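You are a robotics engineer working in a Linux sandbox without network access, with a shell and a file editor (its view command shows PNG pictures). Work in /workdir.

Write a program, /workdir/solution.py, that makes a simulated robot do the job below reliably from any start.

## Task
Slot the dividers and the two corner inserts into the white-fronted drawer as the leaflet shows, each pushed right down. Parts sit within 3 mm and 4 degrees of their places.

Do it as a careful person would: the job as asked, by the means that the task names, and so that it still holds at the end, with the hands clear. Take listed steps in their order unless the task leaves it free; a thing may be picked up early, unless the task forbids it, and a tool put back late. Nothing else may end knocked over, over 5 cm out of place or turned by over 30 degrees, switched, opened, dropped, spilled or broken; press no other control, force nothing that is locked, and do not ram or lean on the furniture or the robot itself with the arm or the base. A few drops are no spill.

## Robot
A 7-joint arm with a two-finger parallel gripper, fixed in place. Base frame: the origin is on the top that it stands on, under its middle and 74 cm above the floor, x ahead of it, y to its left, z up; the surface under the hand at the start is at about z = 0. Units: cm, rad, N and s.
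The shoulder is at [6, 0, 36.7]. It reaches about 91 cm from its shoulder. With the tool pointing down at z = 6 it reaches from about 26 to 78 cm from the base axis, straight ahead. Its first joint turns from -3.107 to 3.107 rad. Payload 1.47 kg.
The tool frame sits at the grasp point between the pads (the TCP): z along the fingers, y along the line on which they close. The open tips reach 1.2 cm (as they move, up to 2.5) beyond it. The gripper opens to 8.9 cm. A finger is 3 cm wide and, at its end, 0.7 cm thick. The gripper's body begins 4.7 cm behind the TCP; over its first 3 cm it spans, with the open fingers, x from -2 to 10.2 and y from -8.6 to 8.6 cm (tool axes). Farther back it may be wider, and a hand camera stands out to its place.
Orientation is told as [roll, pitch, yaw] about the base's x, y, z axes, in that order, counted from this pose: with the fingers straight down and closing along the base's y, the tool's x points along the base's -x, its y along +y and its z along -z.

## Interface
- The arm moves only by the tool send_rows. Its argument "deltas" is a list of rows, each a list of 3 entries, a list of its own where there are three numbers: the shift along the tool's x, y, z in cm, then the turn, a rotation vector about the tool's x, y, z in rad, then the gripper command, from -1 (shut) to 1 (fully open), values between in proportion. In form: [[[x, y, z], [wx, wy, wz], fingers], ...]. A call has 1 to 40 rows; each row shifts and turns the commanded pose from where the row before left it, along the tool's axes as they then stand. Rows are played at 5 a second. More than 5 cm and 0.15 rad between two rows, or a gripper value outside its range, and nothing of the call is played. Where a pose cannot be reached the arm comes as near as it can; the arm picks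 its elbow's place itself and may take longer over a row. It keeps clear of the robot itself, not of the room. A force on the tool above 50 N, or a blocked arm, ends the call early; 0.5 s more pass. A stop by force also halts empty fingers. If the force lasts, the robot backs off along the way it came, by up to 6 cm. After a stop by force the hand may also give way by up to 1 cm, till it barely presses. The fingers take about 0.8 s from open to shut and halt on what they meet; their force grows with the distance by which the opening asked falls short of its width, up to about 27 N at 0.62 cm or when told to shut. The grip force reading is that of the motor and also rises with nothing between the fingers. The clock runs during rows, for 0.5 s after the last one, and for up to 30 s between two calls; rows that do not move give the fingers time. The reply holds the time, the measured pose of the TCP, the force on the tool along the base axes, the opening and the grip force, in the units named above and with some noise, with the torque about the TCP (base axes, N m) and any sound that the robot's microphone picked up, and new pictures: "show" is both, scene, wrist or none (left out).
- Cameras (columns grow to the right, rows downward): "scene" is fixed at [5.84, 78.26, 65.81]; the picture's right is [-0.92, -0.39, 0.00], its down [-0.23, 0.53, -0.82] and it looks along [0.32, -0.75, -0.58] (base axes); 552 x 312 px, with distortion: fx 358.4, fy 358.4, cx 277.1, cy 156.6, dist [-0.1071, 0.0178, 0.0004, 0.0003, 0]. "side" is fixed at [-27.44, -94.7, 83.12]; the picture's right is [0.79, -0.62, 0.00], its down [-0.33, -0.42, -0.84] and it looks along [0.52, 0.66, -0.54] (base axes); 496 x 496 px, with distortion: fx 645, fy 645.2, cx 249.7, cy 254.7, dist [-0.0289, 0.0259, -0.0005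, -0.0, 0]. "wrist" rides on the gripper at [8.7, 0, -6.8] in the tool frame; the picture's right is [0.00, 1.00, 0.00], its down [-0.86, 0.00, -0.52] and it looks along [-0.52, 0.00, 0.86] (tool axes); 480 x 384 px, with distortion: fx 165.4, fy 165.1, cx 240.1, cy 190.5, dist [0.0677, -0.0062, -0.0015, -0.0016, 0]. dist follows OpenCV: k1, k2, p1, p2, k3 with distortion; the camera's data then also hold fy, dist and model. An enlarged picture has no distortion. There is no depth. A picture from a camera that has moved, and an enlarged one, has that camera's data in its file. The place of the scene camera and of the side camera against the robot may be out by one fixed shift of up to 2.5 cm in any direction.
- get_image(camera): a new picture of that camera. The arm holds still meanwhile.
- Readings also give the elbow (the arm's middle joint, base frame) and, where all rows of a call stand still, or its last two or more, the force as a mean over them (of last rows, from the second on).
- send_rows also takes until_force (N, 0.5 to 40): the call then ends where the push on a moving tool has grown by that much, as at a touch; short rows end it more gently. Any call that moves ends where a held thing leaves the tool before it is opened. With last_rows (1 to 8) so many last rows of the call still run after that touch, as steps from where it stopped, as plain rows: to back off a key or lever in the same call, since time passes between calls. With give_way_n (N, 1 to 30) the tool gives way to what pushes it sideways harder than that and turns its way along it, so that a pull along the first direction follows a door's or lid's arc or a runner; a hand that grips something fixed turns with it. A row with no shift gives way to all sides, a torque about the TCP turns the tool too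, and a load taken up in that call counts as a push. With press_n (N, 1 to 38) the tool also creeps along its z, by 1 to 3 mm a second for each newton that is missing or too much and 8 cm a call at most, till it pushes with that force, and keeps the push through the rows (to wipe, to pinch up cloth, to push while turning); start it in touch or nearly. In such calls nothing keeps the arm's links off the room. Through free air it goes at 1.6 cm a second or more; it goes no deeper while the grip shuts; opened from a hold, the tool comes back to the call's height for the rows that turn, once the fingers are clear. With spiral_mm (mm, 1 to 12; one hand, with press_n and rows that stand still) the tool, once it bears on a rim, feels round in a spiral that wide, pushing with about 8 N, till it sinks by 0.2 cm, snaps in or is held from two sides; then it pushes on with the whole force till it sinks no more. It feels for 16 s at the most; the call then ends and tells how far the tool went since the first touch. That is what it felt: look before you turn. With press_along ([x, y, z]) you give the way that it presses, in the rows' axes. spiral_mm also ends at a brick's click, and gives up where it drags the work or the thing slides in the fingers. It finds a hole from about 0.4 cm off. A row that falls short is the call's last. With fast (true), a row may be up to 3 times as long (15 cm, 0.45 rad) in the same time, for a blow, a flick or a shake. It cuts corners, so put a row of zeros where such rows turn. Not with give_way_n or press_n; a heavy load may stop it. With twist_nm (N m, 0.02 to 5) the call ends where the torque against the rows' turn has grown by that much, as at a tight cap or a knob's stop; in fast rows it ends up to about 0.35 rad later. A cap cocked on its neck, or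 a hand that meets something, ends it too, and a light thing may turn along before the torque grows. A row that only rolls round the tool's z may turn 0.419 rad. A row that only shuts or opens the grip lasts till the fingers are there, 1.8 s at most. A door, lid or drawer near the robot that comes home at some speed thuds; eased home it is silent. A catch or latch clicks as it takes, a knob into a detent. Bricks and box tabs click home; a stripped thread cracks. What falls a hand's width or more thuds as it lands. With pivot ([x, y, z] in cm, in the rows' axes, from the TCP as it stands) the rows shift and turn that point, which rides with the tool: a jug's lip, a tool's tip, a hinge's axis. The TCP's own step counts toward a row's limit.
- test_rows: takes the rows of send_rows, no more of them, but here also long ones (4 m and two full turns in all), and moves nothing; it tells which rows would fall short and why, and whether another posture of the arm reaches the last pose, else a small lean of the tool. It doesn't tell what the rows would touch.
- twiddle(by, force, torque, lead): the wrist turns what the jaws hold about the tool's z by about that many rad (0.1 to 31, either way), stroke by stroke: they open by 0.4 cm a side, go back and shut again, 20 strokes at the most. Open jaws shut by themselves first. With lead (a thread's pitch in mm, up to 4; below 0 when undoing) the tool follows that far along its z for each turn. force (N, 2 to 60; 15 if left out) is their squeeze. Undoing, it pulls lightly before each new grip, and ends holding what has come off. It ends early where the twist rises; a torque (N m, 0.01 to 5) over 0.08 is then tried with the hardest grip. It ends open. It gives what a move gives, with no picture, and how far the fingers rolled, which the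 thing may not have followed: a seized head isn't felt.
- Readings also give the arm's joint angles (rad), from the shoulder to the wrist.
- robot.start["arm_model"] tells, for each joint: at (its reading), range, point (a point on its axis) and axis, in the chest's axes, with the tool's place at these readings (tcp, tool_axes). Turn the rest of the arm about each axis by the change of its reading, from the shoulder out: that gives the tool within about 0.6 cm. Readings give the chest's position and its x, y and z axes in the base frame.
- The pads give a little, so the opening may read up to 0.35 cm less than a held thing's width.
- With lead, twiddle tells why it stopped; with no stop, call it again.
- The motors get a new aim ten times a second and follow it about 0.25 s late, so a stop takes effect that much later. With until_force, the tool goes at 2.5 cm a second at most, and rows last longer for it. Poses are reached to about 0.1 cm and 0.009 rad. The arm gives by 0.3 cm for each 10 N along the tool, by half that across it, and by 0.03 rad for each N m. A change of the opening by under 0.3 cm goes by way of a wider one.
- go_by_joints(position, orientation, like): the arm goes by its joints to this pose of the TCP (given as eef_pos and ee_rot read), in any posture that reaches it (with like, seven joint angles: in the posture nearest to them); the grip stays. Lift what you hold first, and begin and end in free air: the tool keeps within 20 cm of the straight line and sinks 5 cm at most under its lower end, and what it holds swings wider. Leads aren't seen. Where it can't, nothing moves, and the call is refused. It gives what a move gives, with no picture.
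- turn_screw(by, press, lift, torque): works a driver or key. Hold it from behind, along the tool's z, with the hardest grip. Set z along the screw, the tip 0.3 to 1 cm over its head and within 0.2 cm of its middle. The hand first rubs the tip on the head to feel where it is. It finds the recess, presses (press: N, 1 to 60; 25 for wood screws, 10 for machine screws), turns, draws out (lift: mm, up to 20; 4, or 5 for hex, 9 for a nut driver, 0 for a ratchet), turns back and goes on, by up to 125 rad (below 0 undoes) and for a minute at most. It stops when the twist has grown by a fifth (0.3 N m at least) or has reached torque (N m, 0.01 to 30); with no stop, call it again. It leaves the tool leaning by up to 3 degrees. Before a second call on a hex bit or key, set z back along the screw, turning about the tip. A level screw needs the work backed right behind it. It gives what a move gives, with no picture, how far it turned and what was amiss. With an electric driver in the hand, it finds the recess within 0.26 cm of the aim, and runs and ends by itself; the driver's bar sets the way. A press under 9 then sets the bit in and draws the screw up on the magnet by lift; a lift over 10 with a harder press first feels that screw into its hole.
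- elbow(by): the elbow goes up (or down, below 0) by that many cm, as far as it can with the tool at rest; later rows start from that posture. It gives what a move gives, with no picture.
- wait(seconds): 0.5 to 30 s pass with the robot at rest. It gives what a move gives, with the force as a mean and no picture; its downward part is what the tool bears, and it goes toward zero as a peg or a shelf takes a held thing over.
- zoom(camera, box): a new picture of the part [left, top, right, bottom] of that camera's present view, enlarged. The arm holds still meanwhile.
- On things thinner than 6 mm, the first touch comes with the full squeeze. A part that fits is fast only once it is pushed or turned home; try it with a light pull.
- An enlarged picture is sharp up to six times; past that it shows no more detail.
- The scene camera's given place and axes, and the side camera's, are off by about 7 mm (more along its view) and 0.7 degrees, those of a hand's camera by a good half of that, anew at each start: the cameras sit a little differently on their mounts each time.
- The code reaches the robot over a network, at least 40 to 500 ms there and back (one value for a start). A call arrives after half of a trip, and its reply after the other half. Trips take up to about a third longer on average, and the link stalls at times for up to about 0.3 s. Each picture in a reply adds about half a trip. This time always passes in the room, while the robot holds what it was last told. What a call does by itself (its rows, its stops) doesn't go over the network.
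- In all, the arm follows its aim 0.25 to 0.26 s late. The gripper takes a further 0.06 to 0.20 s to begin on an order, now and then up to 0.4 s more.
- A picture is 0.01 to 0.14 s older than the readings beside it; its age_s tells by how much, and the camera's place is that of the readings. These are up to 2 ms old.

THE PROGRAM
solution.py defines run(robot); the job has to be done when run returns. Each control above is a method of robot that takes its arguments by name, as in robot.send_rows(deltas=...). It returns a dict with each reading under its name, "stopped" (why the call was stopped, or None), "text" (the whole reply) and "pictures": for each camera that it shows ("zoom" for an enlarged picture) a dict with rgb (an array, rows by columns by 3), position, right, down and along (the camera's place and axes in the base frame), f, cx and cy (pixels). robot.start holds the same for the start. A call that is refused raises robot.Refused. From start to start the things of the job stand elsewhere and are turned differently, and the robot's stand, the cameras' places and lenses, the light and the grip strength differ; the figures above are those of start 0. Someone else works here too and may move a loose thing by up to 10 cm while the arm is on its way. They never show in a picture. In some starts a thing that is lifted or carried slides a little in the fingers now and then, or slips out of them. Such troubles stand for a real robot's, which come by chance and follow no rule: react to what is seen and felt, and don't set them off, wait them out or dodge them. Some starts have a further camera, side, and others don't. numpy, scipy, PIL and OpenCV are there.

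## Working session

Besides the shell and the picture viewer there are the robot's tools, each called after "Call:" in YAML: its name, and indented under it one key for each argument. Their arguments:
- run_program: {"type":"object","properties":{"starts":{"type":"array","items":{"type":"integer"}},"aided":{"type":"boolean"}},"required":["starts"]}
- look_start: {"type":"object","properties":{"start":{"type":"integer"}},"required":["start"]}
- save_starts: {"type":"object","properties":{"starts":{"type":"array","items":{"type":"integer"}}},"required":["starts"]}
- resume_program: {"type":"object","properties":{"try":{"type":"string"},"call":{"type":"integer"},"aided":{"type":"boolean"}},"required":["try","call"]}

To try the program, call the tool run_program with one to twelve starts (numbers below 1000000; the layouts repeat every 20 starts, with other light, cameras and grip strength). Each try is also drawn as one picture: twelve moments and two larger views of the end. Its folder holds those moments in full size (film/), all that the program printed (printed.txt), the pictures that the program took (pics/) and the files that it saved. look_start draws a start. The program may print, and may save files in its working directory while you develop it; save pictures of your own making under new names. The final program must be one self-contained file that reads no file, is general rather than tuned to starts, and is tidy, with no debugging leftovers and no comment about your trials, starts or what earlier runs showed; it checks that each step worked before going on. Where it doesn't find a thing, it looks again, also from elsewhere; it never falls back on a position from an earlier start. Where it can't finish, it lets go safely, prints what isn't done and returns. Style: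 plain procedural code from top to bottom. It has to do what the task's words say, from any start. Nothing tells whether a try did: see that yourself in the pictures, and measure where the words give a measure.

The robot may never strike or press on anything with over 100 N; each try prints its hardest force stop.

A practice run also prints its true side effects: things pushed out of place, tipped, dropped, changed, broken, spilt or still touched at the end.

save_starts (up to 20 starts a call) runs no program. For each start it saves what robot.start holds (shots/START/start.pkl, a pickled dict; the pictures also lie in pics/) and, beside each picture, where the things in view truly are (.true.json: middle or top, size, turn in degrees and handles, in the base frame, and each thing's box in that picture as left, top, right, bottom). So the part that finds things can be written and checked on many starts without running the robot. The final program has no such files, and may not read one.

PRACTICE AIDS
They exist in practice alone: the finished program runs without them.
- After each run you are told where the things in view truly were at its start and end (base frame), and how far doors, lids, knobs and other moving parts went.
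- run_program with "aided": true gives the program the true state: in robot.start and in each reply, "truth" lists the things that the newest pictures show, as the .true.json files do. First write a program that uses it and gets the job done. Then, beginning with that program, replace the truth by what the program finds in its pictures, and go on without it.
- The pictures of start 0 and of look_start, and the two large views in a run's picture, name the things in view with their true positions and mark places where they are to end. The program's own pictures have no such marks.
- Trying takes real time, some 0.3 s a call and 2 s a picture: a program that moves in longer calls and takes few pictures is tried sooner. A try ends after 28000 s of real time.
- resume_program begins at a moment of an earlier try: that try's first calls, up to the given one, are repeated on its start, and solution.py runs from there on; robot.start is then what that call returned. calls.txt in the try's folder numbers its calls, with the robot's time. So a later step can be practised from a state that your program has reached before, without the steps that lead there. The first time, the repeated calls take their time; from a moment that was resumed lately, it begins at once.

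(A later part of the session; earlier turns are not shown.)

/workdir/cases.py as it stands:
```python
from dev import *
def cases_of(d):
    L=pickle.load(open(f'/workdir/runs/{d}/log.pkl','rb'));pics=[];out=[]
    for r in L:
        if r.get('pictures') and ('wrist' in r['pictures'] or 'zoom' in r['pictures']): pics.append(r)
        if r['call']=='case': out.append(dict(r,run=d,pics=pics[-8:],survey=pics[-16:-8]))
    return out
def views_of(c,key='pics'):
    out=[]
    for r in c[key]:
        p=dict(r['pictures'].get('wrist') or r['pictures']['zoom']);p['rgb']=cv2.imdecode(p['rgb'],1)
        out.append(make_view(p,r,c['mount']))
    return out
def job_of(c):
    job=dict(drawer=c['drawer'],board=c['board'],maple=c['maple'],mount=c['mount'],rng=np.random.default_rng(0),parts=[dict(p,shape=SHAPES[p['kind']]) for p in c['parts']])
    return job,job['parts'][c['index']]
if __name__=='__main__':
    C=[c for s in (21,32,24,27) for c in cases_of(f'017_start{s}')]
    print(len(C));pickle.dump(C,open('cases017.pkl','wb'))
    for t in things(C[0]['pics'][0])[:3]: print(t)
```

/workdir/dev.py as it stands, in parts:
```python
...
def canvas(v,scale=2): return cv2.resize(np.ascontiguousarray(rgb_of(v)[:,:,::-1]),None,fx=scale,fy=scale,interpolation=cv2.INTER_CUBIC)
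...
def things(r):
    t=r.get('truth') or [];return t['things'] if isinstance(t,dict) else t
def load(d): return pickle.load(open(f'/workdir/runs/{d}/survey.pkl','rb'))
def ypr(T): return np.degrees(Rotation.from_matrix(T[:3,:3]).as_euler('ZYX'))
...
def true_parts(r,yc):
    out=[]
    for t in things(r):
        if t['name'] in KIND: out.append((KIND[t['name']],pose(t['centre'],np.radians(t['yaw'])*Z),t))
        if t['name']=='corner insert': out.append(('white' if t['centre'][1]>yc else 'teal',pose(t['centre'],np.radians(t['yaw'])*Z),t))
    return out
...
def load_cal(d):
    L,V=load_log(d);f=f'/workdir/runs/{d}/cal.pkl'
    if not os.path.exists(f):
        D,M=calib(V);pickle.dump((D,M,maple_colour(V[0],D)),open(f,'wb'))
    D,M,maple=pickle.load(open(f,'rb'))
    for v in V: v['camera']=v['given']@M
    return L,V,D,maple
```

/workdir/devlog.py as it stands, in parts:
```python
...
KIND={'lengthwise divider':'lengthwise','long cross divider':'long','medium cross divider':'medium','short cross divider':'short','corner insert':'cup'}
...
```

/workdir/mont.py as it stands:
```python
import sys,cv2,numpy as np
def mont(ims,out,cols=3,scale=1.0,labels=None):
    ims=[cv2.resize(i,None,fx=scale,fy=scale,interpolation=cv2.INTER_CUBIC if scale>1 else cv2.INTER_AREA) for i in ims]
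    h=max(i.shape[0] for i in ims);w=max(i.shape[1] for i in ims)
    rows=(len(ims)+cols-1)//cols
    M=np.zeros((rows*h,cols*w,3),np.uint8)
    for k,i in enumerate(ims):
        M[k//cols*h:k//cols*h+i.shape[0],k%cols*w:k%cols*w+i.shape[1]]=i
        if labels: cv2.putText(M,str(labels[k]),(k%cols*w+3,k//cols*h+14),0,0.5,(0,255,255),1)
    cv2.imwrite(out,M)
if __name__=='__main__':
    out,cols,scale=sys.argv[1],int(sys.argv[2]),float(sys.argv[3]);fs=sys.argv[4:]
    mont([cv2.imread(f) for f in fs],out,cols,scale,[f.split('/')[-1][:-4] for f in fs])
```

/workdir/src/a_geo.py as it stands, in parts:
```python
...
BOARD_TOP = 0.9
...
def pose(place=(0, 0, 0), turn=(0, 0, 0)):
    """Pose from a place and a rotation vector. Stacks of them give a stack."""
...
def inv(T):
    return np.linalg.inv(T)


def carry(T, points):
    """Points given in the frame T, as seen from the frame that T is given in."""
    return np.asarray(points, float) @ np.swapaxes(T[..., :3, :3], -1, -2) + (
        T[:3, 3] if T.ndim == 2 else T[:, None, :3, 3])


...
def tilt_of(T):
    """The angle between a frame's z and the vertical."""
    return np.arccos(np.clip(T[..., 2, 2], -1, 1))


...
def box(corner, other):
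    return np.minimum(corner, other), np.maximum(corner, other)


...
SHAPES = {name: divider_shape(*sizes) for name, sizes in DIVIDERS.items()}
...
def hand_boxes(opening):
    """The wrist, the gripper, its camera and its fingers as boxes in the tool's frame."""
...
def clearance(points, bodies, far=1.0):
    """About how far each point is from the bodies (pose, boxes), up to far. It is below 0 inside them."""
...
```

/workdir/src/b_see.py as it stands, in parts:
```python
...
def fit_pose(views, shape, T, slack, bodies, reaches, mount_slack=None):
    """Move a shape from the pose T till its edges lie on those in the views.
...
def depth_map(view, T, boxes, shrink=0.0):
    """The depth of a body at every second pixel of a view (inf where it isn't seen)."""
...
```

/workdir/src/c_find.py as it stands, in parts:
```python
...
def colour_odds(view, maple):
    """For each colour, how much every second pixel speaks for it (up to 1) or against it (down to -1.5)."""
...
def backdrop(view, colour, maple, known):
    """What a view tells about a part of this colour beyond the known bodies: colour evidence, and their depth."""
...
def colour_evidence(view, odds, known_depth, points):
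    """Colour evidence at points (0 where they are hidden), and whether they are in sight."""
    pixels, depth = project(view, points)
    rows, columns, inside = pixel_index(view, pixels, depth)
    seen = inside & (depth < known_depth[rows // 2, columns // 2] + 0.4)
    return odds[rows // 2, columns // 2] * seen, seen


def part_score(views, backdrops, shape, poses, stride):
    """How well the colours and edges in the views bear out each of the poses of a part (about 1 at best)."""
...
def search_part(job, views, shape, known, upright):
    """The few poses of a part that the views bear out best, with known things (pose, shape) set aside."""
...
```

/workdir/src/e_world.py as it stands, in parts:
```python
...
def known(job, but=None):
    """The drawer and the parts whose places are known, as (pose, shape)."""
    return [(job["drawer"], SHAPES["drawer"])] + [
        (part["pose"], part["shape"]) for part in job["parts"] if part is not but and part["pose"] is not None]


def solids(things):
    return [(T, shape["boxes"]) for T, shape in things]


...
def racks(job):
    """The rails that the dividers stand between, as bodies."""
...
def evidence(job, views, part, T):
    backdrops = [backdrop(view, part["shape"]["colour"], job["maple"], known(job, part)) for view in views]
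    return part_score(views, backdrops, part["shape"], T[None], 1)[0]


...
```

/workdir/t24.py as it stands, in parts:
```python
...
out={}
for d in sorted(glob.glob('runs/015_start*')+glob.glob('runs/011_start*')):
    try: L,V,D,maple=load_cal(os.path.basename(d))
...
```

```bash
cd /workdir && cat >> cases.py <<'E'
def truth_of(c):
    job,part=job_of(c);k='cup' if part['shape']['cup'] else part['kind']
    K=dict(KIND,**{'corner insert':'cup'})
    seen=[]
    for r in c['pics'][::-1]+c['survey'][::-1][:0]:
        for t in things(r):
            if K.get(t['name'])==k and all(np.linalg.norm(np.array(t['centre'])-s['centre'])>0.3 for s in seen): seen.append(t)
    others=[p['pose'][:3,3] for p in job['parts'] if p is not part and p['pose'] is not None and (p['kind']==k or k=='cup' and p['shape']['cup'])]
    return [t for t in seen if all(np.linalg.norm(np.array(t['centre'])-o)>0.9 for o in others)]
E
python3 - <<'E'
exec(open('/workdir/cases.py').read().replace("__name__=='__main__'","0"))
C=pickle.load(open('cases017.pkl','rb'))
for i,c in enumerate(C):
    job,part=job_of(c);tr=truth_of(c)
    sp=np.mean([r['eef_pos'] for r in c['pics']],0)
    ok=any(np.linalg.norm(c['T'][:3,3]-t['centre'])<0.45 and abs(np.degrees(tilt_of(c['T']))-t['tilt'])<8 for t in tr)
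    if not ok: print(i,c['run'][-2:],part['kind'],sp[:2].round(),[(t['centre'],t['yaw'],t['tilt']) for t in tr],c['T'][:3,3].round(1),ypr(c['T']).round())
E
```

```text
2 21 medium [ 28. -37.] [([26.9, -43.1, 5.4], -90.0, 12)] [ 38.9 -57.5  12. ] [116. -57.  70.]
4 21 medium [ 27. -43.] [([26.9, -43.1, 5.4], -90.0, 12)] [ 40.1 -64.4  10.7] [ -17.   58. -105.]
5 21 medium [ 36. -62.] [([26.9, -43.1, 5.4], -90.0, 12)] [ 26.8 -43.2   5.6] [ 91.  11. 176.]
6 21 medium [ 27. -43.] [([26.9, -43.1, 5.4], -90.0, 12)] [ 41.1 -64.2   8.9] [149. -55. -63.]
8 21 white [40. -7.] [([42.8, 2.6, 5.1], -86.0, 67)] [43.1  2.2  6.1] [88. 72. -2.]
21 32 lengthwise [36. 13.] [([37.5, 12.7, 8.2], 0.0, 90)] [36.9 14.9  5.9] [-180.   -0. -160.]
22 32 lengthwise [35. 15.] [([37.5, 12.7, 8.2], 0.0, 90)] [ 34.9 -16.8   6.3] [  4.  -3. -10.]
24 32 lengthwise [36. 13.] [([37.5, 12.7, 8.2], 0.0, 90)] [ 34.3 -18.1   5. ] [179.  -1.  -8.]
25 32 lengthwise [ 33. -18.] [([37.5, 12.7, 8.2], 0.0, 90)] [36.6 10.8  7.4] [ 3.  2. 46.]
26 32 long [38. -3.] [([40.3, -2.8, 8.7], 90.0, 11)] [40.6 -3.5  8.7] [ 90. -11.   6.]
27 32 long [37. -3.] [([40.3, -2.8, 8.7], 90.0, 11)] [18.  -0.7  6.8] [90.  0. 35.]
28 32 long [31. -1.] [([40.3, -2.8, 8.7], 90.0, 11)] [ 31.5 -19.9   3.7] [-0.  1. 46.]
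29 32 long [ 31. -31.] [([40.3, -2.8, 8.7], 90.0, 11)] [40.2 -3.2  8.5] [90. -5. -1.]
30 32 long [38. -3.] [([40.0, -2.8, 8.7], 91.0, 11)] [40.1 -2.6  8. ] [-89.  11.  -3.]
31 32 long [ 31. -36.] [([40.7, -0.8, 8.7], 88.0, 9)] [ 33.7 -36.2   3.7] [-0.  0.  0.]
32 32 long [ 32. -36.] [([40.7, -0.8, 8.7], 88.0, 9)] [ 15.8 -51.3  11.8] [179.  35.  89.]
33 32 long [ 24. -49.] [([40.7, -0.8, 8.7], 88.0, 9)] [30.9 -9.7  6.2] [178.  -1. 180.]
34 32 long [ 31. -31.] [([40.7, -0.8, 8.7], 88.0, 9)] [41.6 -1.   7.2] [84.  2. -9.]
35 32 long [39. -1.] [([40.7, -0.8, 8.7], 88.0, 9)] [40.9 -2.7  8.6] [88. -9.  7.]
36 32 long [38. -3.] [([40.7, -0.8, 8.7], 88.0, 9)] [ 20.  -45.4   6.3] [-169.    7.  145.]
37 32 long [ 25. -45.] [([40.7, -0.8, 8.7], 88.0, 9)] [ 42.3 -16.7   3.7] [-4.  0.  0.]
38 32 long [ 31. -36.] [([40.7, -0.8, 8.7], 88.0, 9)] [ 33.7 -36.2   3.8] [180.  -0.   0.]
39 32 long [ 32. -36.] [([40.7, -0.8, 8.7], 88.0, 9)] [ 19.6 -49.8  14.5] [ 13. -34.  84.]
40 32 long [ 25. -48.] [([40.7, -0.8, 8.7], 88.0, 9)] [ 59.8 -34.2   6.3] [ 74.  -1. 157.]
41 32 long [ 31. -36.] [([40.7, -0.8, 8.7], 88.0, 9)] [ 15.7 -50.2  12.7] [-176.   23.  -86.]
42 32 long [ 24. -49.] [([40.7, -0.8, 8.7], 88.0, 9)] [ 34.3 -36.3   4.7] [-180.   -1.   -2.]
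43 32 long [ 31. -36.] [([40.7, -0.8, 8.7], 88.0, 9)] [ 33.7 -36.2   3.8] [-0.  0. -0.]
44 32 long [ 32. -36.] [([40.7, -0.8, 8.7], 88.0, 9)] [41.1  0.1  9.4] [ 89. -16. 171.]
59 24 medium [ 33. -10.] [([31.2, -10.3, 10.3], -90.0, 3)] [35.3 18.4  3.7] [172.  10. -41.]
60 24 medium [ 42. -49.] [([31.2, -10.3, 10.3], -90.0, 3)] [20.2 -4.4  2.9] [ 127.   -8. -178.]
61 24 medium [31. -4.] [([31.2, -10.3, 10.3], -90.0, 3)] [ 57.4 -14.3   7.9] [107.   3. -32.]
62 24 medium [ 45. -51.] [([31.2, -10.3, 10.3], -90.0, 3)] [ 27.  -10.9   5.8] [124.  -1.   7.]
64 24 short [ 38. -29.] [([39.9, -35.5, 2.0], 90.0, 108)] [ 34.6 -14.1   8.6] [-89.   3. -90.]
66 24 short [ 37. -35.] [([39.9, -35.5, 2.0], 90.0, 108)] [ 39.8 -35.6   2.4] [ 90.   1. -98.]
67 24 short [36. 13.] [([37.7, 12.8, 8.2], 0.0, 90)] [ 65.  -15.    0.7] [-40.  -1.  93.]
68 24 short [ 46. -15.] [([37.7, 12.8, 8.2], 0.0, 90)] [ 57.7 -51.1   2.9] [-89.   7. -90.]
69 24 short [36. 13.] [([37.7, 12.8, 8.2], 0.0, 90)] [34.3 -6.6  7.7] [-89.  -3. -90.]
70 24 short [34. -7.] [([37.7, 12.8, 8.2], 0.0, 90)] [ 34.4 -14.2   8. ] [-89.  -1. -89.]
71 24 short [36. 13.] [([37.7, 12.8, 8.2], 0.0, 90)] [53.9 -6.3  8. ] [-38.  42. -87.]
89 27 lengthwise [ 34. -10.] [([34.2, -5.6, 8.2], 0.0, 90)] [19.1 -7.1  4.9] [  97.    2. -166.]
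90 27 lengthwise [30. -7.] [([34.2, -5.6, 8.2], 0.0, 90)] [ 32.5 -26.5  12.4] [-122.   50.   63.]
91 27 lengthwise [32. 20.] [([34.2, -5.6, 8.2], 0.0, 90)] [34.  -6.9  6.8] [176.  -4. -81.]
92 27 lengthwise [33. -7.] [([34.2, -5.6, 8.2], 0.0, 90)] [ 27.5 -23.8   4.6] [-0.  0. 10.]
99 27 lengthwise [34. -9.] [([34.3, -6.8, 9.7], 0.0, 151), ([33.7, -9.1, 8.5], 176.0, 25)] [34.3 -7.  10.1] [ -0.   0. 160.]
102 27 long [ 35. -17.] [([40.4, -9.7, 10.0], -4.0, 96)] [25.7 -8.7 13.1] [-4. 12. 94.]
103 27 long [32. -9.] [([40.4, -9.7, 10.0], -4.0, 96)] [48.6 -6.7  3.7] [91.  0.  0.]
104 27 long [ 38. -10.] [([40.4, -9.7, 10.0], -4.0, 96)] [47.5 -6.9  5.2] [90.  0. -4.]
106 27 long [43. -9.] [([40.4, -9.7, 10.0], -4.0, 96)] [37.9 -9.6 10.6] [ -4.  12. -84.]
107 27 medium [ 27. -36.] [([28.4, -28.8, 7.6], 177.0, 147)] [ 29.3 -29.3   7.4] [ -4.  29. 180.]
108 27 medium [ 29. -29.] [([28.4, -28.8, 7.6], 177.0, 147)] [ 43.1 -54.    3.7] [102.   0.   0.]
109 27 medium [38. -5.] [([28.4, -28.8, 7.6], 177.0, 147)] [36.   0.1  8.3] [-46.  -0.  90.]
110 27 medium [34.  0.] [([28.4, -28.8, 7.6], 177.0, 147)] [ 22.5 -31.    5.9] [  2.   0. 136.]
111 27 medium [34.  0.] [([28.4, -28.8, 7.6], 177.0, 147)] [ 17.7 -32.5   4.9] [ 157.  -24. -126.]
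112 27 medium [ 31. -15.] [([28.2, -27.3, 7.5], 172.0, 137), ([25.6, -21.7, 8.6], 35.0, 40)] [36.   1.6  8.2] [-47.   0.  89.]
113 27 medium [35.  2.] [([28.2, -27.3, 7.5], 172.0, 137), ([25.6, -21.7, 8.6], 35.0, 40)] [41.1 -3.9  8.3] [-47.  -0.  89.]
114 27 medium [42. -9.] [([28.2, -27.3, 7.5], 172.0, 137), ([25.6, -21.7, 8.6], 35.0, 40)] [40.5 -3.2  8.3] [133.  -0. -89.]
115 27 medium [38. -3.] [([28.2, -27.3, 7.5], 172.0, 137), ([25.6, -21.7, 8.6], 35.0, 40)] [36.   1.6  8.3] [-47.  -0.  90.]
116 27 medium [35.  5.] [([28.2, -27.3, 7.5], 172.0, 137), ([25.6, -21.7, 8.6], 35.0, 40)] [ 25.7 -22.1   8.5] [  33.   37. -150.]
121 27 white [42. 30.] [([52.2, 33.4, 3.3], 115.0, 97)] [52.3 33.2  3.4] [-66.  -0.  83.]
122 27 white [46. 31.] [([52.2, 33.4, 3.3], 115.0, 97)] [52.3 33.1  3.6] [114.   0. -82.]
123 27 white [46. 31.] [([52.2, 33.4, 3.3], 115.0, 97)] [52.3 33.1  3.6] [114.  -0. -82.]
124 27 white [46. 31.] [([52.2, 33.4, 3.3], 115.0, 97)] [52.3 33.2  3.4] [-65.   2.  82.]
125 27 white [46. 31.] [([52.2, 33.4, 3.3], 115.0, 97)] [52.3 33.2  3.4] [114.  -2. -82.]
```

```bash
cd /workdir && sed -i "s/^if __name__=='__main__':/def build():/" cases.py && cat > t28.py <<'E'
from cases import *
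C=pickle.load(open('cases017.pkl','rb'))
rows=[]
for i in map(int,sys.argv[1:]):
    c=C[i];V=views_of(c);job,part=job_of(c)
    ims=[]
    for v in (V[0],V[5]):
        ims.append(canvas(v,1)[:,:])
        o=colour_odds(v,job['maple'])[part['shape']['colour']]
        ims.append(cv2.cvtColor(cv2.resize(((o+1.5)*100).astype(np.uint8),None,fx=2,fy=2),cv2.COLOR_GRAY2BGR))
    rows.append(np.hstack(ims))
cv2.imwrite('v/a.png',cv2.resize(np.vstack(rows),None,fx=0.8,fy=0.8,interpolation=cv2.INTER_AREA))
E
python3 t28.py 21 27 59 67 89
```

```text
(no output)
```

View /workdir/v/a.png

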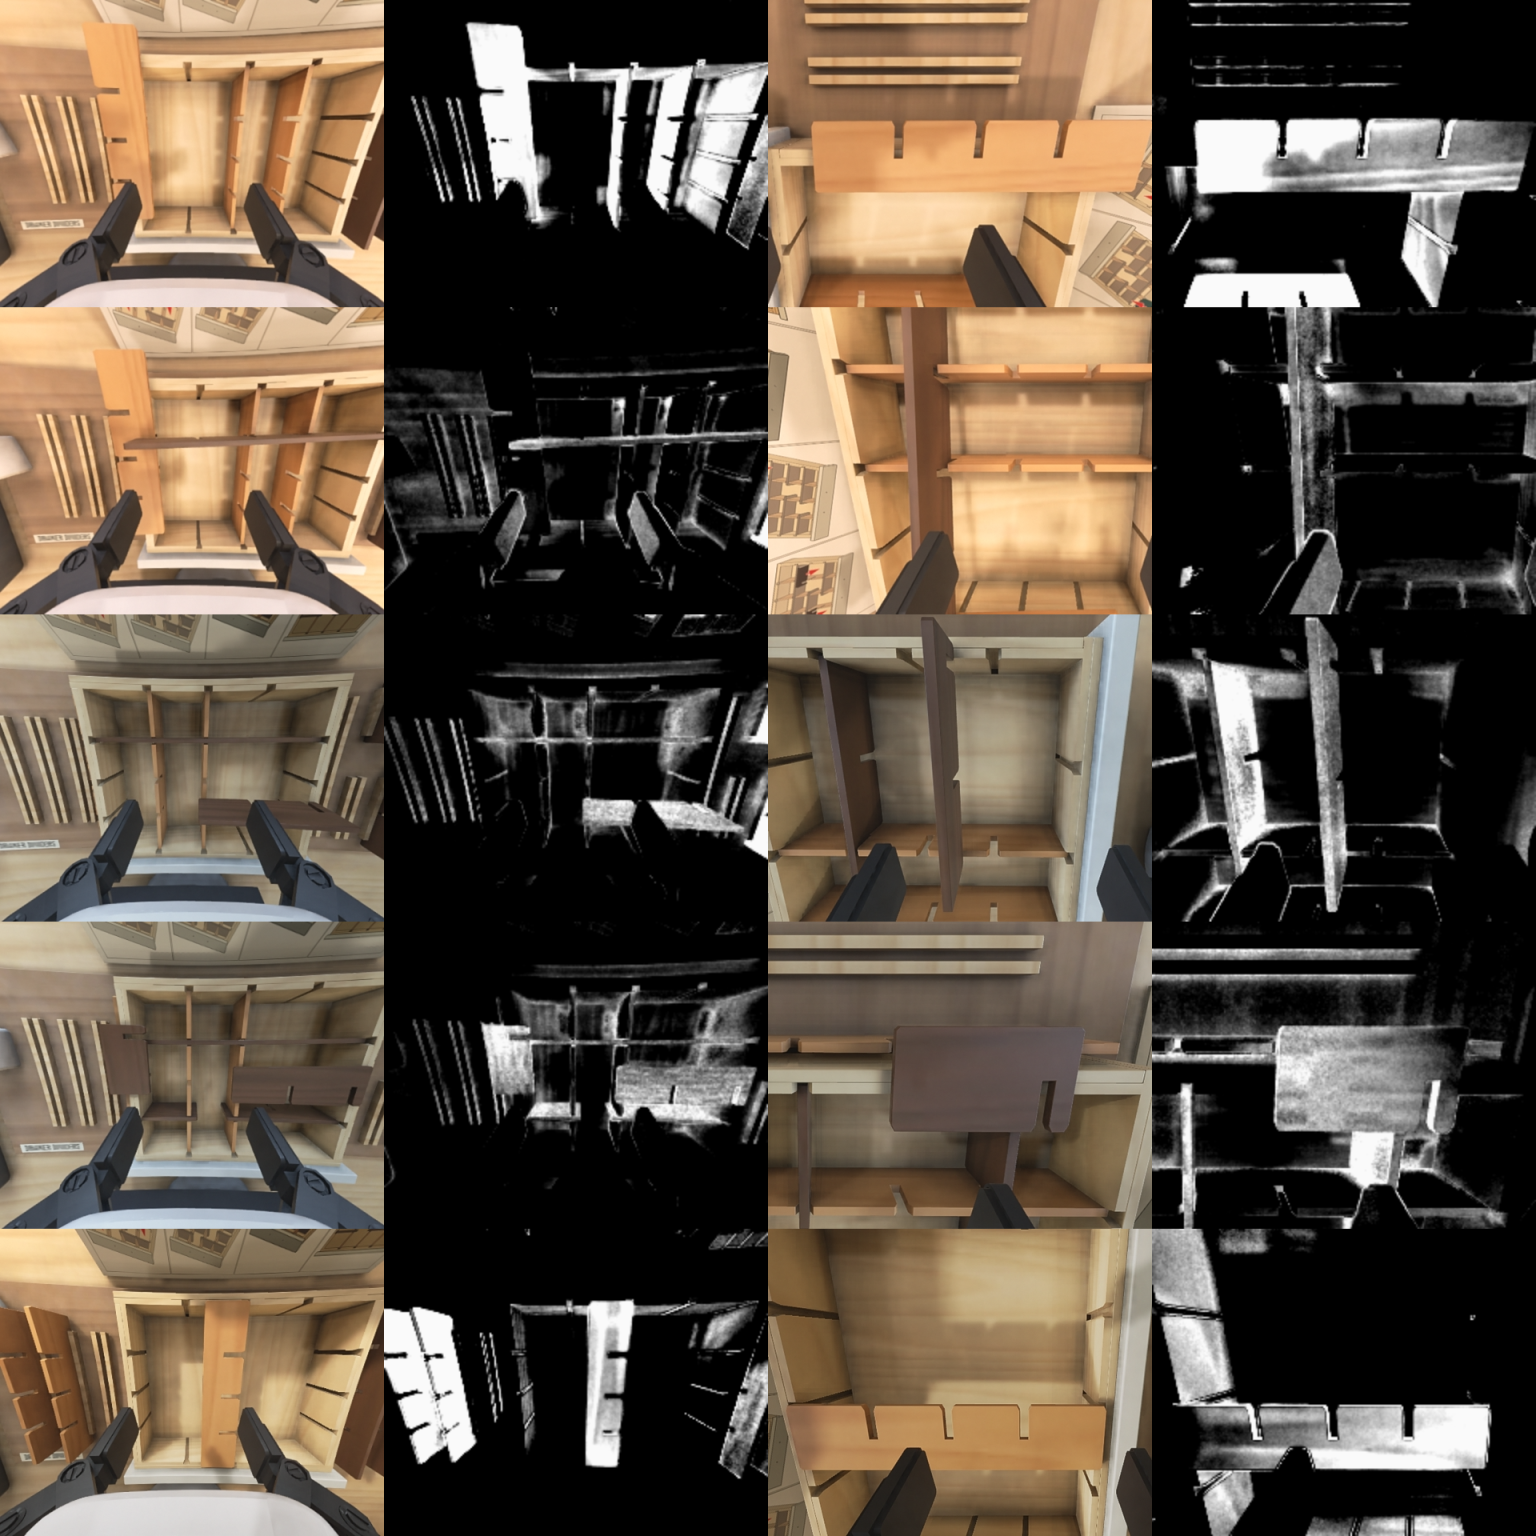

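```bash
cd /workdir && cat > t29.py <<'E'
# true poses for cases: orientation candidates consistent with truth, chosen by edge fit
from cases import *
name=sys.argv[1]
C=pickle.load(open(name+'.pkl','rb'));out={};memo={}
for i,c in enumerate(C):
    job,part=job_of(c);V=views_of(c);sh=part['shape'];res=[]
    for t in truth_of(c):
        key=(c['run'],tuple(t['centre']),t['yaw'],t['tilt'])
        cand=[]
        for a in np.radians(np.arange(0,360,3)):
            for tl in np.radians([t['tilt']]):
                R=pose(t['centre'],tl*np.array([np.cos(a),np.sin(a),0]))
                for s in np.radians(np.arange(0,360,1.)):
                    cand.append((a,s))
        cand=np.array(cand);tl=np.radians(t['tilt'])
        P=pose(t['centre'],tl*np.stack([np.cos(cand[:,0]),np.sin(cand[:,0]),0*cand[:,0]],1))@pose(turn=np.outer(cand[:,1],Z))
        yaw=np.degrees(np.arctan2(P[:,1,0],P[:,0,0]));P=P[np.abs((yaw-t['yaw']+90)%180-90)<1.1]
        h=np.abs(P[:,2,:3])@sh['half'];e=np.abs(h-(t['foot_top_z'][1]-t['foot_top_z'][0])/2)
        P=P[e<e.min()+0.15]
        B=[backdrop(v,sh['colour'],job['maple'],known(job,part)) for v in V]
        s=part_score(V,B,sh,P,2);T=P[s.argmax()]
        T,share=fit_pose(V,sh,T,[.1,.1,.1,.02,.01,.01],solids(known(job,part)),[3,2])
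        res.append([key,T,share,evidence(job,V,part,T)])
        if key not in memo or memo[key][0]<share+s.max(): memo[key]=(share+s.max(),T)
    out[i]=res
for i,c in enumerate(C):
    job,part=job_of(c);V=views_of(c)
    out[i]=[memo[r[0]][1] for r in out[i]]
    if not any(np.linalg.norm((c['T']-T)[:3,3])<0.45 and abs(tilt_of(T)-tilt_of(c['T']))<0.15 for T in out[i]):
        print(i,part['kind'],'true %s'%[round(evidence(job,V[::2],part,T),2) for T in out[i]],'found %.2f'%evidence(job,V[::2],part,c['T']),end=' | ')
pickle.dump(out,open(name+'_true.pkl','wb'))
E
time python3 t29.py cases017
```

```text
Still running in the background as job /tmp/bash_jobs.1000/fde92b609649 (pid 5492).
```

```bash
cat /tmp/bash_jobs.1000/fde92b609649/stdout | sed 's/np.float64//g' | fold -w 200; cat /tmp/bash_jobs.1000/fde92b609649/stderr
```

```text
2 medium true [(0.17)] found 0.28 | 4 medium true [(0.16)] found 0.41 | 5 medium true [(0.54)] found 0.40 | 6 medium true [(0.15)] found 0.42 | 8 white true [(0.91)] found 0.78 | 21 lengthwise true [(
0.71)] found 0.17 | 22 lengthwise true [(0.61)] found 0.37 | 24 lengthwise true [(0.65)] found 0.39 | 25 lengthwise true [(0.24)] found 0.27 | 26 long true [(0.53)] found 0.46 | 27 long true [(0.38)] 
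found 0.11 | 28 long true [(0.06)] found 0.08 | 29 long true [(0.09)] found 0.09 | 30 long true [(0.64)] found 0.47 | 31 long true [(0.09)] found 0.21 | 32 long true [(0.1)] found 0.16 | 33 long true 
[(0.0)] found 0.00 | 34 long true [(0.13)] found 0.10 | 35 long true [(0.6)] found 0.46 | 36 long true [(0.42)] found 0.10 | 37 long true [(0.01)] found 0.04 | 38 long true [(0.11)] found 0.25 | 39 lo
ng true [(0.1)] found 0.15 | 40 long true [(0.0)] found 0.01 | 41 long true [(0.09)] found 0.09 | 42 long true [(0.0)] found 0.10 | 43 long true [(0.12)] found 0.22 | 44 long true [(0.11)] found 0.09 
| 59 medium true [(0.45)] found 0.28 | 60 medium true [(0.09)] found -0.27 | 61 medium true [(0.34)] found 0.01 | 62 medium true [(0.04)] found 0.05 | 64 short true [(0.59)] found 0.62 | 66 short true
 [(0.61)] found 0.64 | 67 short true [(0.34)] found 0.18 | 68 short true [(0.04)] found 0.29 | 69 short true [(0.33)] found 0.35 | 70 short true [(0.54)] found 0.42 | 71 short true [(0.31)] found 0.23
 | 89 lengthwise true [(0.48)] found 0.01 | 90 lengthwise true [(0.35)] found 0.05 | 91 lengthwise true [(0.41)] found 0.36 | 92 lengthwise true [(0.44)] found -0.00 | 99 lengthwise true [(0.68), (0.8
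5)] found 0.71 | 102 long true [(0.44)] found 0.19 | 103 long true [(0.29)] found 0.01 | 104 long true [(0.43)] found 0.16 | 106 long true [(0.47)] found 0.20 | 107 medium true [(0.65)] found 0.38 | 1
08 medium true [(0.55)] found 0.03 | 109 medium true [(-0.18)] found 0.39 | 110 medium true [(-0.09)] found 0.32 | 111 medium true [(-0.05)] found 0.20 | 112 medium true [(0.28), (0.4)] found 0.30 | 1
13 medium true [(0.1), (0.35)] found 0.25 | 114 medium true [(0.08), (0.25)] found 0.32 | 115 medium true [(0.05), (0.35)] found 0.40 | 116 medium true [(0.0), (0.35)] found 0.13 | 121 white true [(0.
65)] found 0.88 | 122 white true [(0.74)] found 1.03 | 123 white true [(0.74)] found 1.01 | 124 white true [(0.75)] found 1.04 | 125 white true [(0.75)] found 1.04 | 
real	10m56.288s
user	10m48.284s
sys	0m4.029s
```

```bash
cd /workdir && cat > t30.py <<'E'
from cases import *
C=pickle.load(open('cases017.pkl','rb'));TT=pickle.load(open('cases017_true.pkl','rb'))
for i in (21,89,102):
    c=C[i];V=views_of(c)[::2];job,part=job_of(c);sh=part['shape'];T=TT[i][0];kn=known(job,part)
    B=[backdrop(v,sh['colour'],job['maple'],kn) for v in V]
    print(i,ypr(T),part_score(V,B,sh,T[None],5),part_score(V,B,sh,T[None],1))
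    for v,b in zip(V,B):
        o,s=colour_evidence(v,*b,carry(T,sh['body']));print('  ',o.sum()/max(s.sum(),1),s.mean())
    corner, cell = job["board"][:3, 3] - [22, 47, BOARD_TOP], 0.7
    grid = corner + cell * (np.stack(np.indices((76, 133, 22)), -1) + 0.5)
    votes, sights = sum(np.array(colour_evidence(view, *back, grid)) for view, back in zip(V,B))
    votes /= sights + 1
    votes[clearance(grid, solids(kn), 0.2) < 0.1] = -1
    w=np.maximum(votes,0.001)**2;near=np.linalg.norm(grid-T[:3,3],axis=-1)<1.5
    cells=((carry(T,sh['body'])-corner)//cell).astype(int)
    print('  mass near',w[near].sum()/w.sum(),'true vote',votes[tuple(cells.T)].mean(),(votes>0.3).sum())
    t0=time.time();P=search_part(job,V,sh,kn,False);print(time.time()-t0,[(p[:3,3].round(1),ypr(p).round()) for p in P[:3]],part_score(V,B,sh,P[:6],5))
E
python3 t30.py
```

```text
21 [  0.187   0.061 -89.72 ] [0.713] [0.71]
   0.9573501067696013 0.8166666666666667
   -0.26505048843148193 0.8166666666666667
   0.34169509451861857 1.0
   0.5778545413414543 1.0
  mass near 0.000655711336867598 true vote 0.32276805977106976 4177
1.710071325302124 [(array([ 34.3, -17.7,   5.4]), array([-177.,    2.,    5.])), (array([ 34.9, -16.5,   6.7]), array([ 3., -4., -5.])), (array([ 34.4, -17.2,   6.4]), array([  4.,  -3., 176.]))] [0.408 0.38  0.378 0.341 0.325 0.313]
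89 [179.997  -0.082 -89.308] [0.5] [0.48]
   0.7010357945161643 1.0
   0.2287740788528712 0.9
   -0.8454384511763632 0.9333333333333333
   -0.16215765653191347 1.0
  mass near 0.0022946577912519913 true vote -0.014806469911805741 441
1.9736888408660889 [(array([ 18.9, -36.2,   5.3]), array([ -5.,   8., -33.])), (array([ 47.9, -48.2,  13.5]), array([ 55.,  68., -63.])), (array([ 43.9, -34. ,  13.8]), array([-129.,    8., -125.]))] [0.035 0.017 0.012 0.006 0.004 0.003]
102 [175.757 -11.662 -95.431] [0.455] [0.443]
   -0.21445846618738318 0.8918918918918919
   0.19735240615867095 0.8378378378378378
   -0.6066840163174573 0.8513513513513513
   0.3363631723777454 0.8648648648648649
  mass near 0.008288167239126376 true vote -0.046408990286854475 1057
2.289689064025879 [(array([48.6, -6.1,  2.7]), array([88., -0., -8.])), (array([ 63.7, -26. ,  14.9]), array([-125.,    8., -115.])), (array([ 63.8, -25.7,  15.8]), array([  73.,   -6., -111.]))] [0.092 0.025 0.014 0.014 0.007 0.006]
```

```bash
cd /workdir && cat > t31.py <<'E'
# labelled pixel tones per run
from cases import *
C=pickle.load(open('cases017.pkl','rb'));TT=pickle.load(open('cases017_true.pkl','rb'))
rng=np.random.default_rng(0);data={}
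def labels(job,v,extra):
    board=np.array([box([-17.8,-44,-2],[16.2,44,0])])
    items=[(sh['colour'],T,sh['boxes'] if sh is not SHAPES['drawer'] else sh['boxes'][1:]) for T,sh in known(job)]+extra
    items+=[('front',job['drawer'],SHAPES['drawer']['boxes'][:1]),('board',job['board'],board),('table',job['board'],np.array([box([-22,-47,-3],[17.5,45.5,-0.9])]))]+[('rail',T,b) for T,b in racks(job)]
    items+=[('hand',v['tool'],hand_boxes(v['opening'])+np.array([-.5,.5])[:,None])]
    D=np.array([depth_map(v,T,b) for _,T,b in items]);lab=np.where(np.isfinite(D.min(0)),D.argmin(0),-1)
    return items,lab
for i,c in enumerate(C):
    if len(TT[i])!=1 or 112<=i<=120 or 96<=i<=99: continue
    job,part=job_of(c)
    for v in views_of(c)[::2]:
        items,lab=labels(job,v,[('F'+part['shape']['colour'],TT[i][0],part['shape']['boxes'])])
        img=cv2.resize(v['image'],None,fx=.5,fy=.5,interpolation=cv2.INTER_AREA)
        for k,(name,_,_) in enumerate(items):
            m=cv2.erode((lab==k).astype(np.uint8),np.ones((3,3)))>0
            p=img[m]
            if len(p): data.setdefault((c['run'],name),[]).append(p[rng.integers(len(p),size=1+len(p)//(4 if name[0]=='F' else 30))])
    data[(c['run'],'ref')]=[c['maple'][None]]
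pickle.dump({k:np.vstack(v) for k,v in data.items()},open('tones017.pkl','wb'))
E
python3 t31.py; cat > t32.py <<'E'
from dev import *
D=pickle.load(open(sys.argv[1],'rb'));runs=sorted({k[0] for k in D})[int(sys.argv[2]) if len(sys.argv)>2 else 0:][:4]
col=dict(maple=(0,200,200),board=(255,0,0),table=(160,160,160),orange=(0,128,255),walnut=(0,130,0),Forange=(0,0,255),Fwalnut=(0,0,0),Fwhite=(255,0,255),Fteal=(200,200,0))
rows=[];rng=np.random.default_rng(0)
for r in runs:
    ims=[np.full((380,500,3),255,np.uint8) for _ in range(3)]
    for n,c in col.items():
        if (r,n) not in D: continue
        p=D[r,n];p=p[rng.integers(len(p),size=1500)]
        l=np.log(p+16)-D[r,'ref'][0];t=np.stack([l.mean(1),l[:,0]-l[:,1],l[:,1]-l[:,2]],1)
        for im,(a,b) in zip(ims,((0,1),(0,2),(1,2))):
            x=(t[:,a]+1.8)/2.4*500 if a==0 else (t[:,a]+0.2)/0.6*500
            y=380-(t[:,b]+0.25)/0.6*380
            for u in zip(x,y): cv2.circle(im,(int(u[0]),int(u[1])),1,c,-1)
    cv2.putText(ims[0],r+str(np.exp(D[r,'ref'][0]).round()-16),(5,20),0,0.5,(0,0,0));rows.append(np.hstack(ims))
cv2.imwrite('v/a.png',np.vstack(rows))
E
python3 t32.py tones017.pkl
```

```text
(no output)
```

View /workdir/v/a.png

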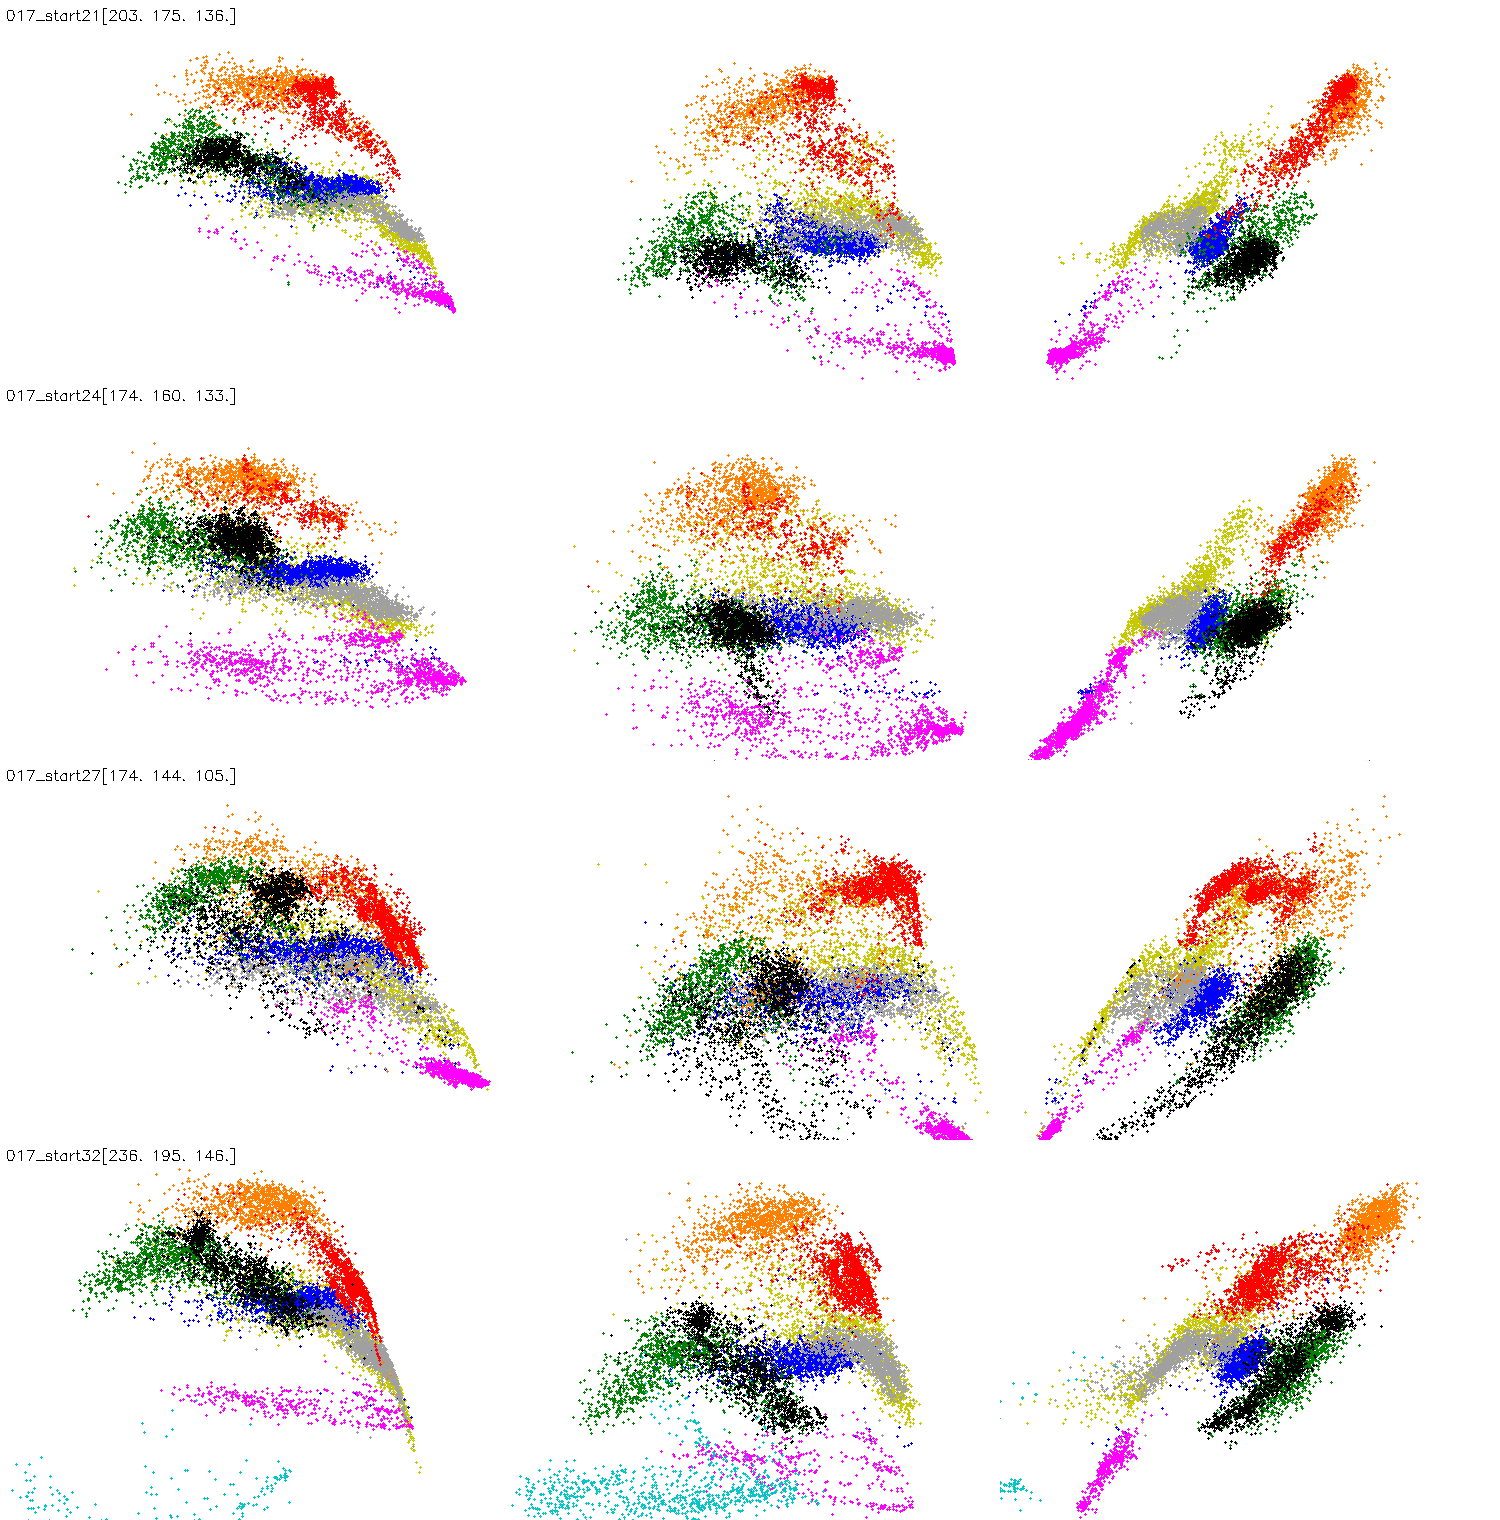

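```bash
cd /workdir && ls runs | tr '\n' ' ' | cut -c1-1500; cat > t33.py <<'E'
# labelled pixel tones from ordinary runs (parts standing or fitted), plus overview maple pixels
from cases import *
src=open('t31.py').read();exec(src[src.index('def labels'):src.index('for i,c in')])
rng=np.random.default_rng(0);data={}
old=pickle.load(open('tones017.pkl','rb'))
for d in sorted(glob.glob('runs/015_start*'))+sorted(glob.glob('runs/017_start*')):
    d=d[5:];L,V,D,maple=load_cal(d)
    img=cv2.resize(V[0]['image'],None,fx=.5,fy=.5,interpolation=cv2.INTER_AREA)
    data[d,'over']=[img[depth_map(V[0],D,SHAPES['drawer']['boxes'][1:])<depth_map(V[0],V[0]['tool'],hand_boxes(8.9),-.15)]];data[d,'ref']=[maple[None]]
    homes=[(k,T) for k,T,t in true_parts(V[0]['r'],D[1,3])]
    for v in V[:40 if d[:3]=='015' else 9]:
        tp=[(k,T,t) for k,T,t in true_parts(v['r'],D[1,3])]
        if any(t['tilt']>2 for _,_,t in tp) or 'zoom' in v['r']['pictures']: continue
        job=dict(drawer=D,board=D,parts=[dict(shape=SHAPES[k],pose=T,home=None) for k,T,t in tp]+[dict(shape=SHAPES[k],pose=None,home=T) for k,T in homes])
        items,lab=labels(job,v,[])
        img=cv2.resize(v['image'],None,fx=.5,fy=.5,interpolation=cv2.INTER_AREA)
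        for k,(name,_,_) in enumerate(items):
            m=cv2.erode((lab==k).astype(np.uint8),np.ones((3,3)))>0
            p=img[m]
            if len(p): data.setdefault((d,name),[]).append(p[rng.integers(len(p),size=1+len(p)//(8 if name in('white','teal') else 30))])
data={k:np.vstack(v) for k,v in data.items()}
for k,v in old.items():
    if k[1]!='ref': data[k]=np.vstack([data[k],v]) if k in data else v
pickle.dump(data,open('tones.pkl','wb'))
E
time python3 t33.py
```

```text
002_start0 003_start0 004_start0 005_start0 006_start1 006_start2 006_start3 006_start4 006_start5 006_start6 007_start0 007_start10 007_start11 007_start12 007_start13 007_start14 007_start15 007_start16 007_start17 007_start7 007_start8 007_start9 008_start1 009_start1 010_start1 011_start0 011_start10 011_start14 011_start15 011_start17 011_start18 011_start5 011_start9 012_start0 013_start19 013_start20 014_start19 014_start20 015_start21 015_start22 015_start23 015_start24 015_start25 015_start26 015_start27 015_start28 015_start29 015_start30 015_start31 015_start32 016_start21 016_start32 017_start21 017_start24 017_start27 017_start32 
real	4m31.968s
user	4m24.352s
sys	0m6.459s
```

```bash
cd /workdir && cat > t34.py <<'E'
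from dev import *
D=pickle.load(open('tones.pkl','rb'));runs=sorted({k[0] for k in D});rng=np.random.default_rng(0)
def lin(p,knee,off,form,top):
    u=p/255;w=top-knee
    x=np.maximum(u-knee,0)/w
    f={'tanh':np.arctanh(np.minimum(x,.999)),'exp':-np.log(1-np.minimum(x,.999))}[form]
    return np.log(np.minimum(u,knee)+w*f+off/255)
def tones(r,n,*a):
    p=np.vstack([D[r,m][rng.integers(len(D[r,m]),size=600)] for m in (n,'F'+n) if (r,m) in D])
    l=lin(p,*a)-np.median(lin(D[r,'over'],*a),0)
    return np.stack([l.mean(1),l[:,0]-l[:,1],l[:,1]-l[:,2]],1)
def robust(t):
    m=np.median(t,0);S=np.cov(t.T)
    for _ in range(12):
        d=((t-m)@np.linalg.inv(S)*(t-m)).sum(1);w=9/(6+d);m=(w[:,None]*t).sum(0)/w.sum();S=((t-m).T*w)@(t-m)/len(t)
    return m,S
def ll(t,m,S): return -4.5*np.log(1+((t-m)@np.linalg.inv(S)*(t-m)).sum(1)/6)-0.5*np.linalg.slogdet(S)[1]
if __name__=='__main__':
  for a in [(0.99,16,'exp',9),(0.99,4,'exp',9)]+[(k,o,f,top) for f in('exp','tanh') for k in (0.4,0.6,0.75) for o in (6,16) for top in (1.0,1.03)]:
    T={n:np.vstack([tones(r,n,*a) for r in runs]) for n in ('orange','walnut','board','maple','table','white')}
    M={n:robust(t) for n,t in T.items()}
    print(a,[round(float(np.mean(ll(T[x],*M[x])<ll(T[x],*M[y]))+np.mean(ll(T[y],*M[y])<ll(T[y],*M[x]))),3) for x,y in (('orange','maple'),('orange','board'),('walnut','board'),('walnut','maple'),('white','maple'),('white','board'))])
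E
python3 t34.py
```

```text
(0.99, 16, 'exp', 9) [0.066, 0.027, 0.055, 0.019, 0.052, 0.054]
(0.99, 4, 'exp', 9) [0.063, 0.024, 0.06, 0.021, 0.053, 0.055]
(0.4, 6, 'exp', 1.0) [0.134, 0.034, 0.159, 0.087, 0.048, 0.086]
(0.4, 6, 'exp', 1.03) [0.085, 0.029, 0.132, 0.053, 0.045, 0.069]
(0.4, 16, 'exp', 1.0) [0.141, 0.035, 0.163, 0.087, 0.044, 0.094]
(0.4, 16, 'exp', 1.03) [0.087, 0.029, 0.14, 0.048, 0.047, 0.075]
(0.6, 6, 'exp', 1.0) [0.187, 0.029, 0.154, 0.09, 0.055, 0.084]
(0.6, 6, 'exp', 1.03) [0.113, 0.027, 0.143, 0.06, 0.054, 0.071]
(0.6, 16, 'exp', 1.0) [0.174, 0.028, 0.159, 0.087, 0.054, 0.087]
(0.6, 16, 'exp', 1.03) [0.117, 0.028, 0.144, 0.06, 0.049, 0.073]
(0.75, 6, 'exp', 1.0) [0.123, 0.02, 0.144, 0.065, 0.065, 0.054]
(0.75, 6, 'exp', 1.03) [0.081, 0.02, 0.128, 0.049, 0.051, 0.041]
(0.75, 16, 'exp', 1.0) [0.114, 0.019, 0.137, 0.062, 0.063, 0.055]
(0.75, 16, 'exp', 1.03) [0.079, 0.018, 0.134, 0.056, 0.047, 0.046]
(0.4, 6, 'tanh', 1.0) [0.123, 0.022, 0.13, 0.073, 0.051, 0.058]
(0.4, 6, 'tanh', 1.03) [0.07, 0.018, 0.117, 0.037, 0.042, 0.047]
(0.4, 16, 'tanh', 1.0) [0.126, 0.021, 0.125, 0.073, 0.046, 0.057]
(0.4, 16, 'tanh', 1.03) [0.068, 0.016, 0.108, 0.037, 0.04, 0.044]
(0.6, 6, 'tanh', 1.0) [0.11, 0.019, 0.127, 0.071, 0.056, 0.055]
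(0.6, 6, 'tanh', 1.03) [0.057, 0.016, 0.102, 0.034, 0.039, 0.036]
(0.6, 16, 'tanh', 1.0) [0.111, 0.018, 0.127, 0.073, 0.051, 0.049]
(0.6, 16, 'tanh', 1.03) [0.056, 0.016, 0.105, 0.037, 0.042, 0.043]
(0.75, 6, 'tanh', 1.0) [0.081, 0.018, 0.066, 0.053, 0.064, 0.05]
(0.75, 6, 'tanh', 1.03) [0.049, 0.019, 0.061, 0.02, 0.051, 0.047]
(0.75, 16, 'tanh', 1.0) [0.082, 0.02, 0.069, 0.059, 0.062, 0.048]
(0.75, 16, 'tanh', 1.03) [0.051, 0.02, 0.057, 0.022, 0.055, 0.049]
```

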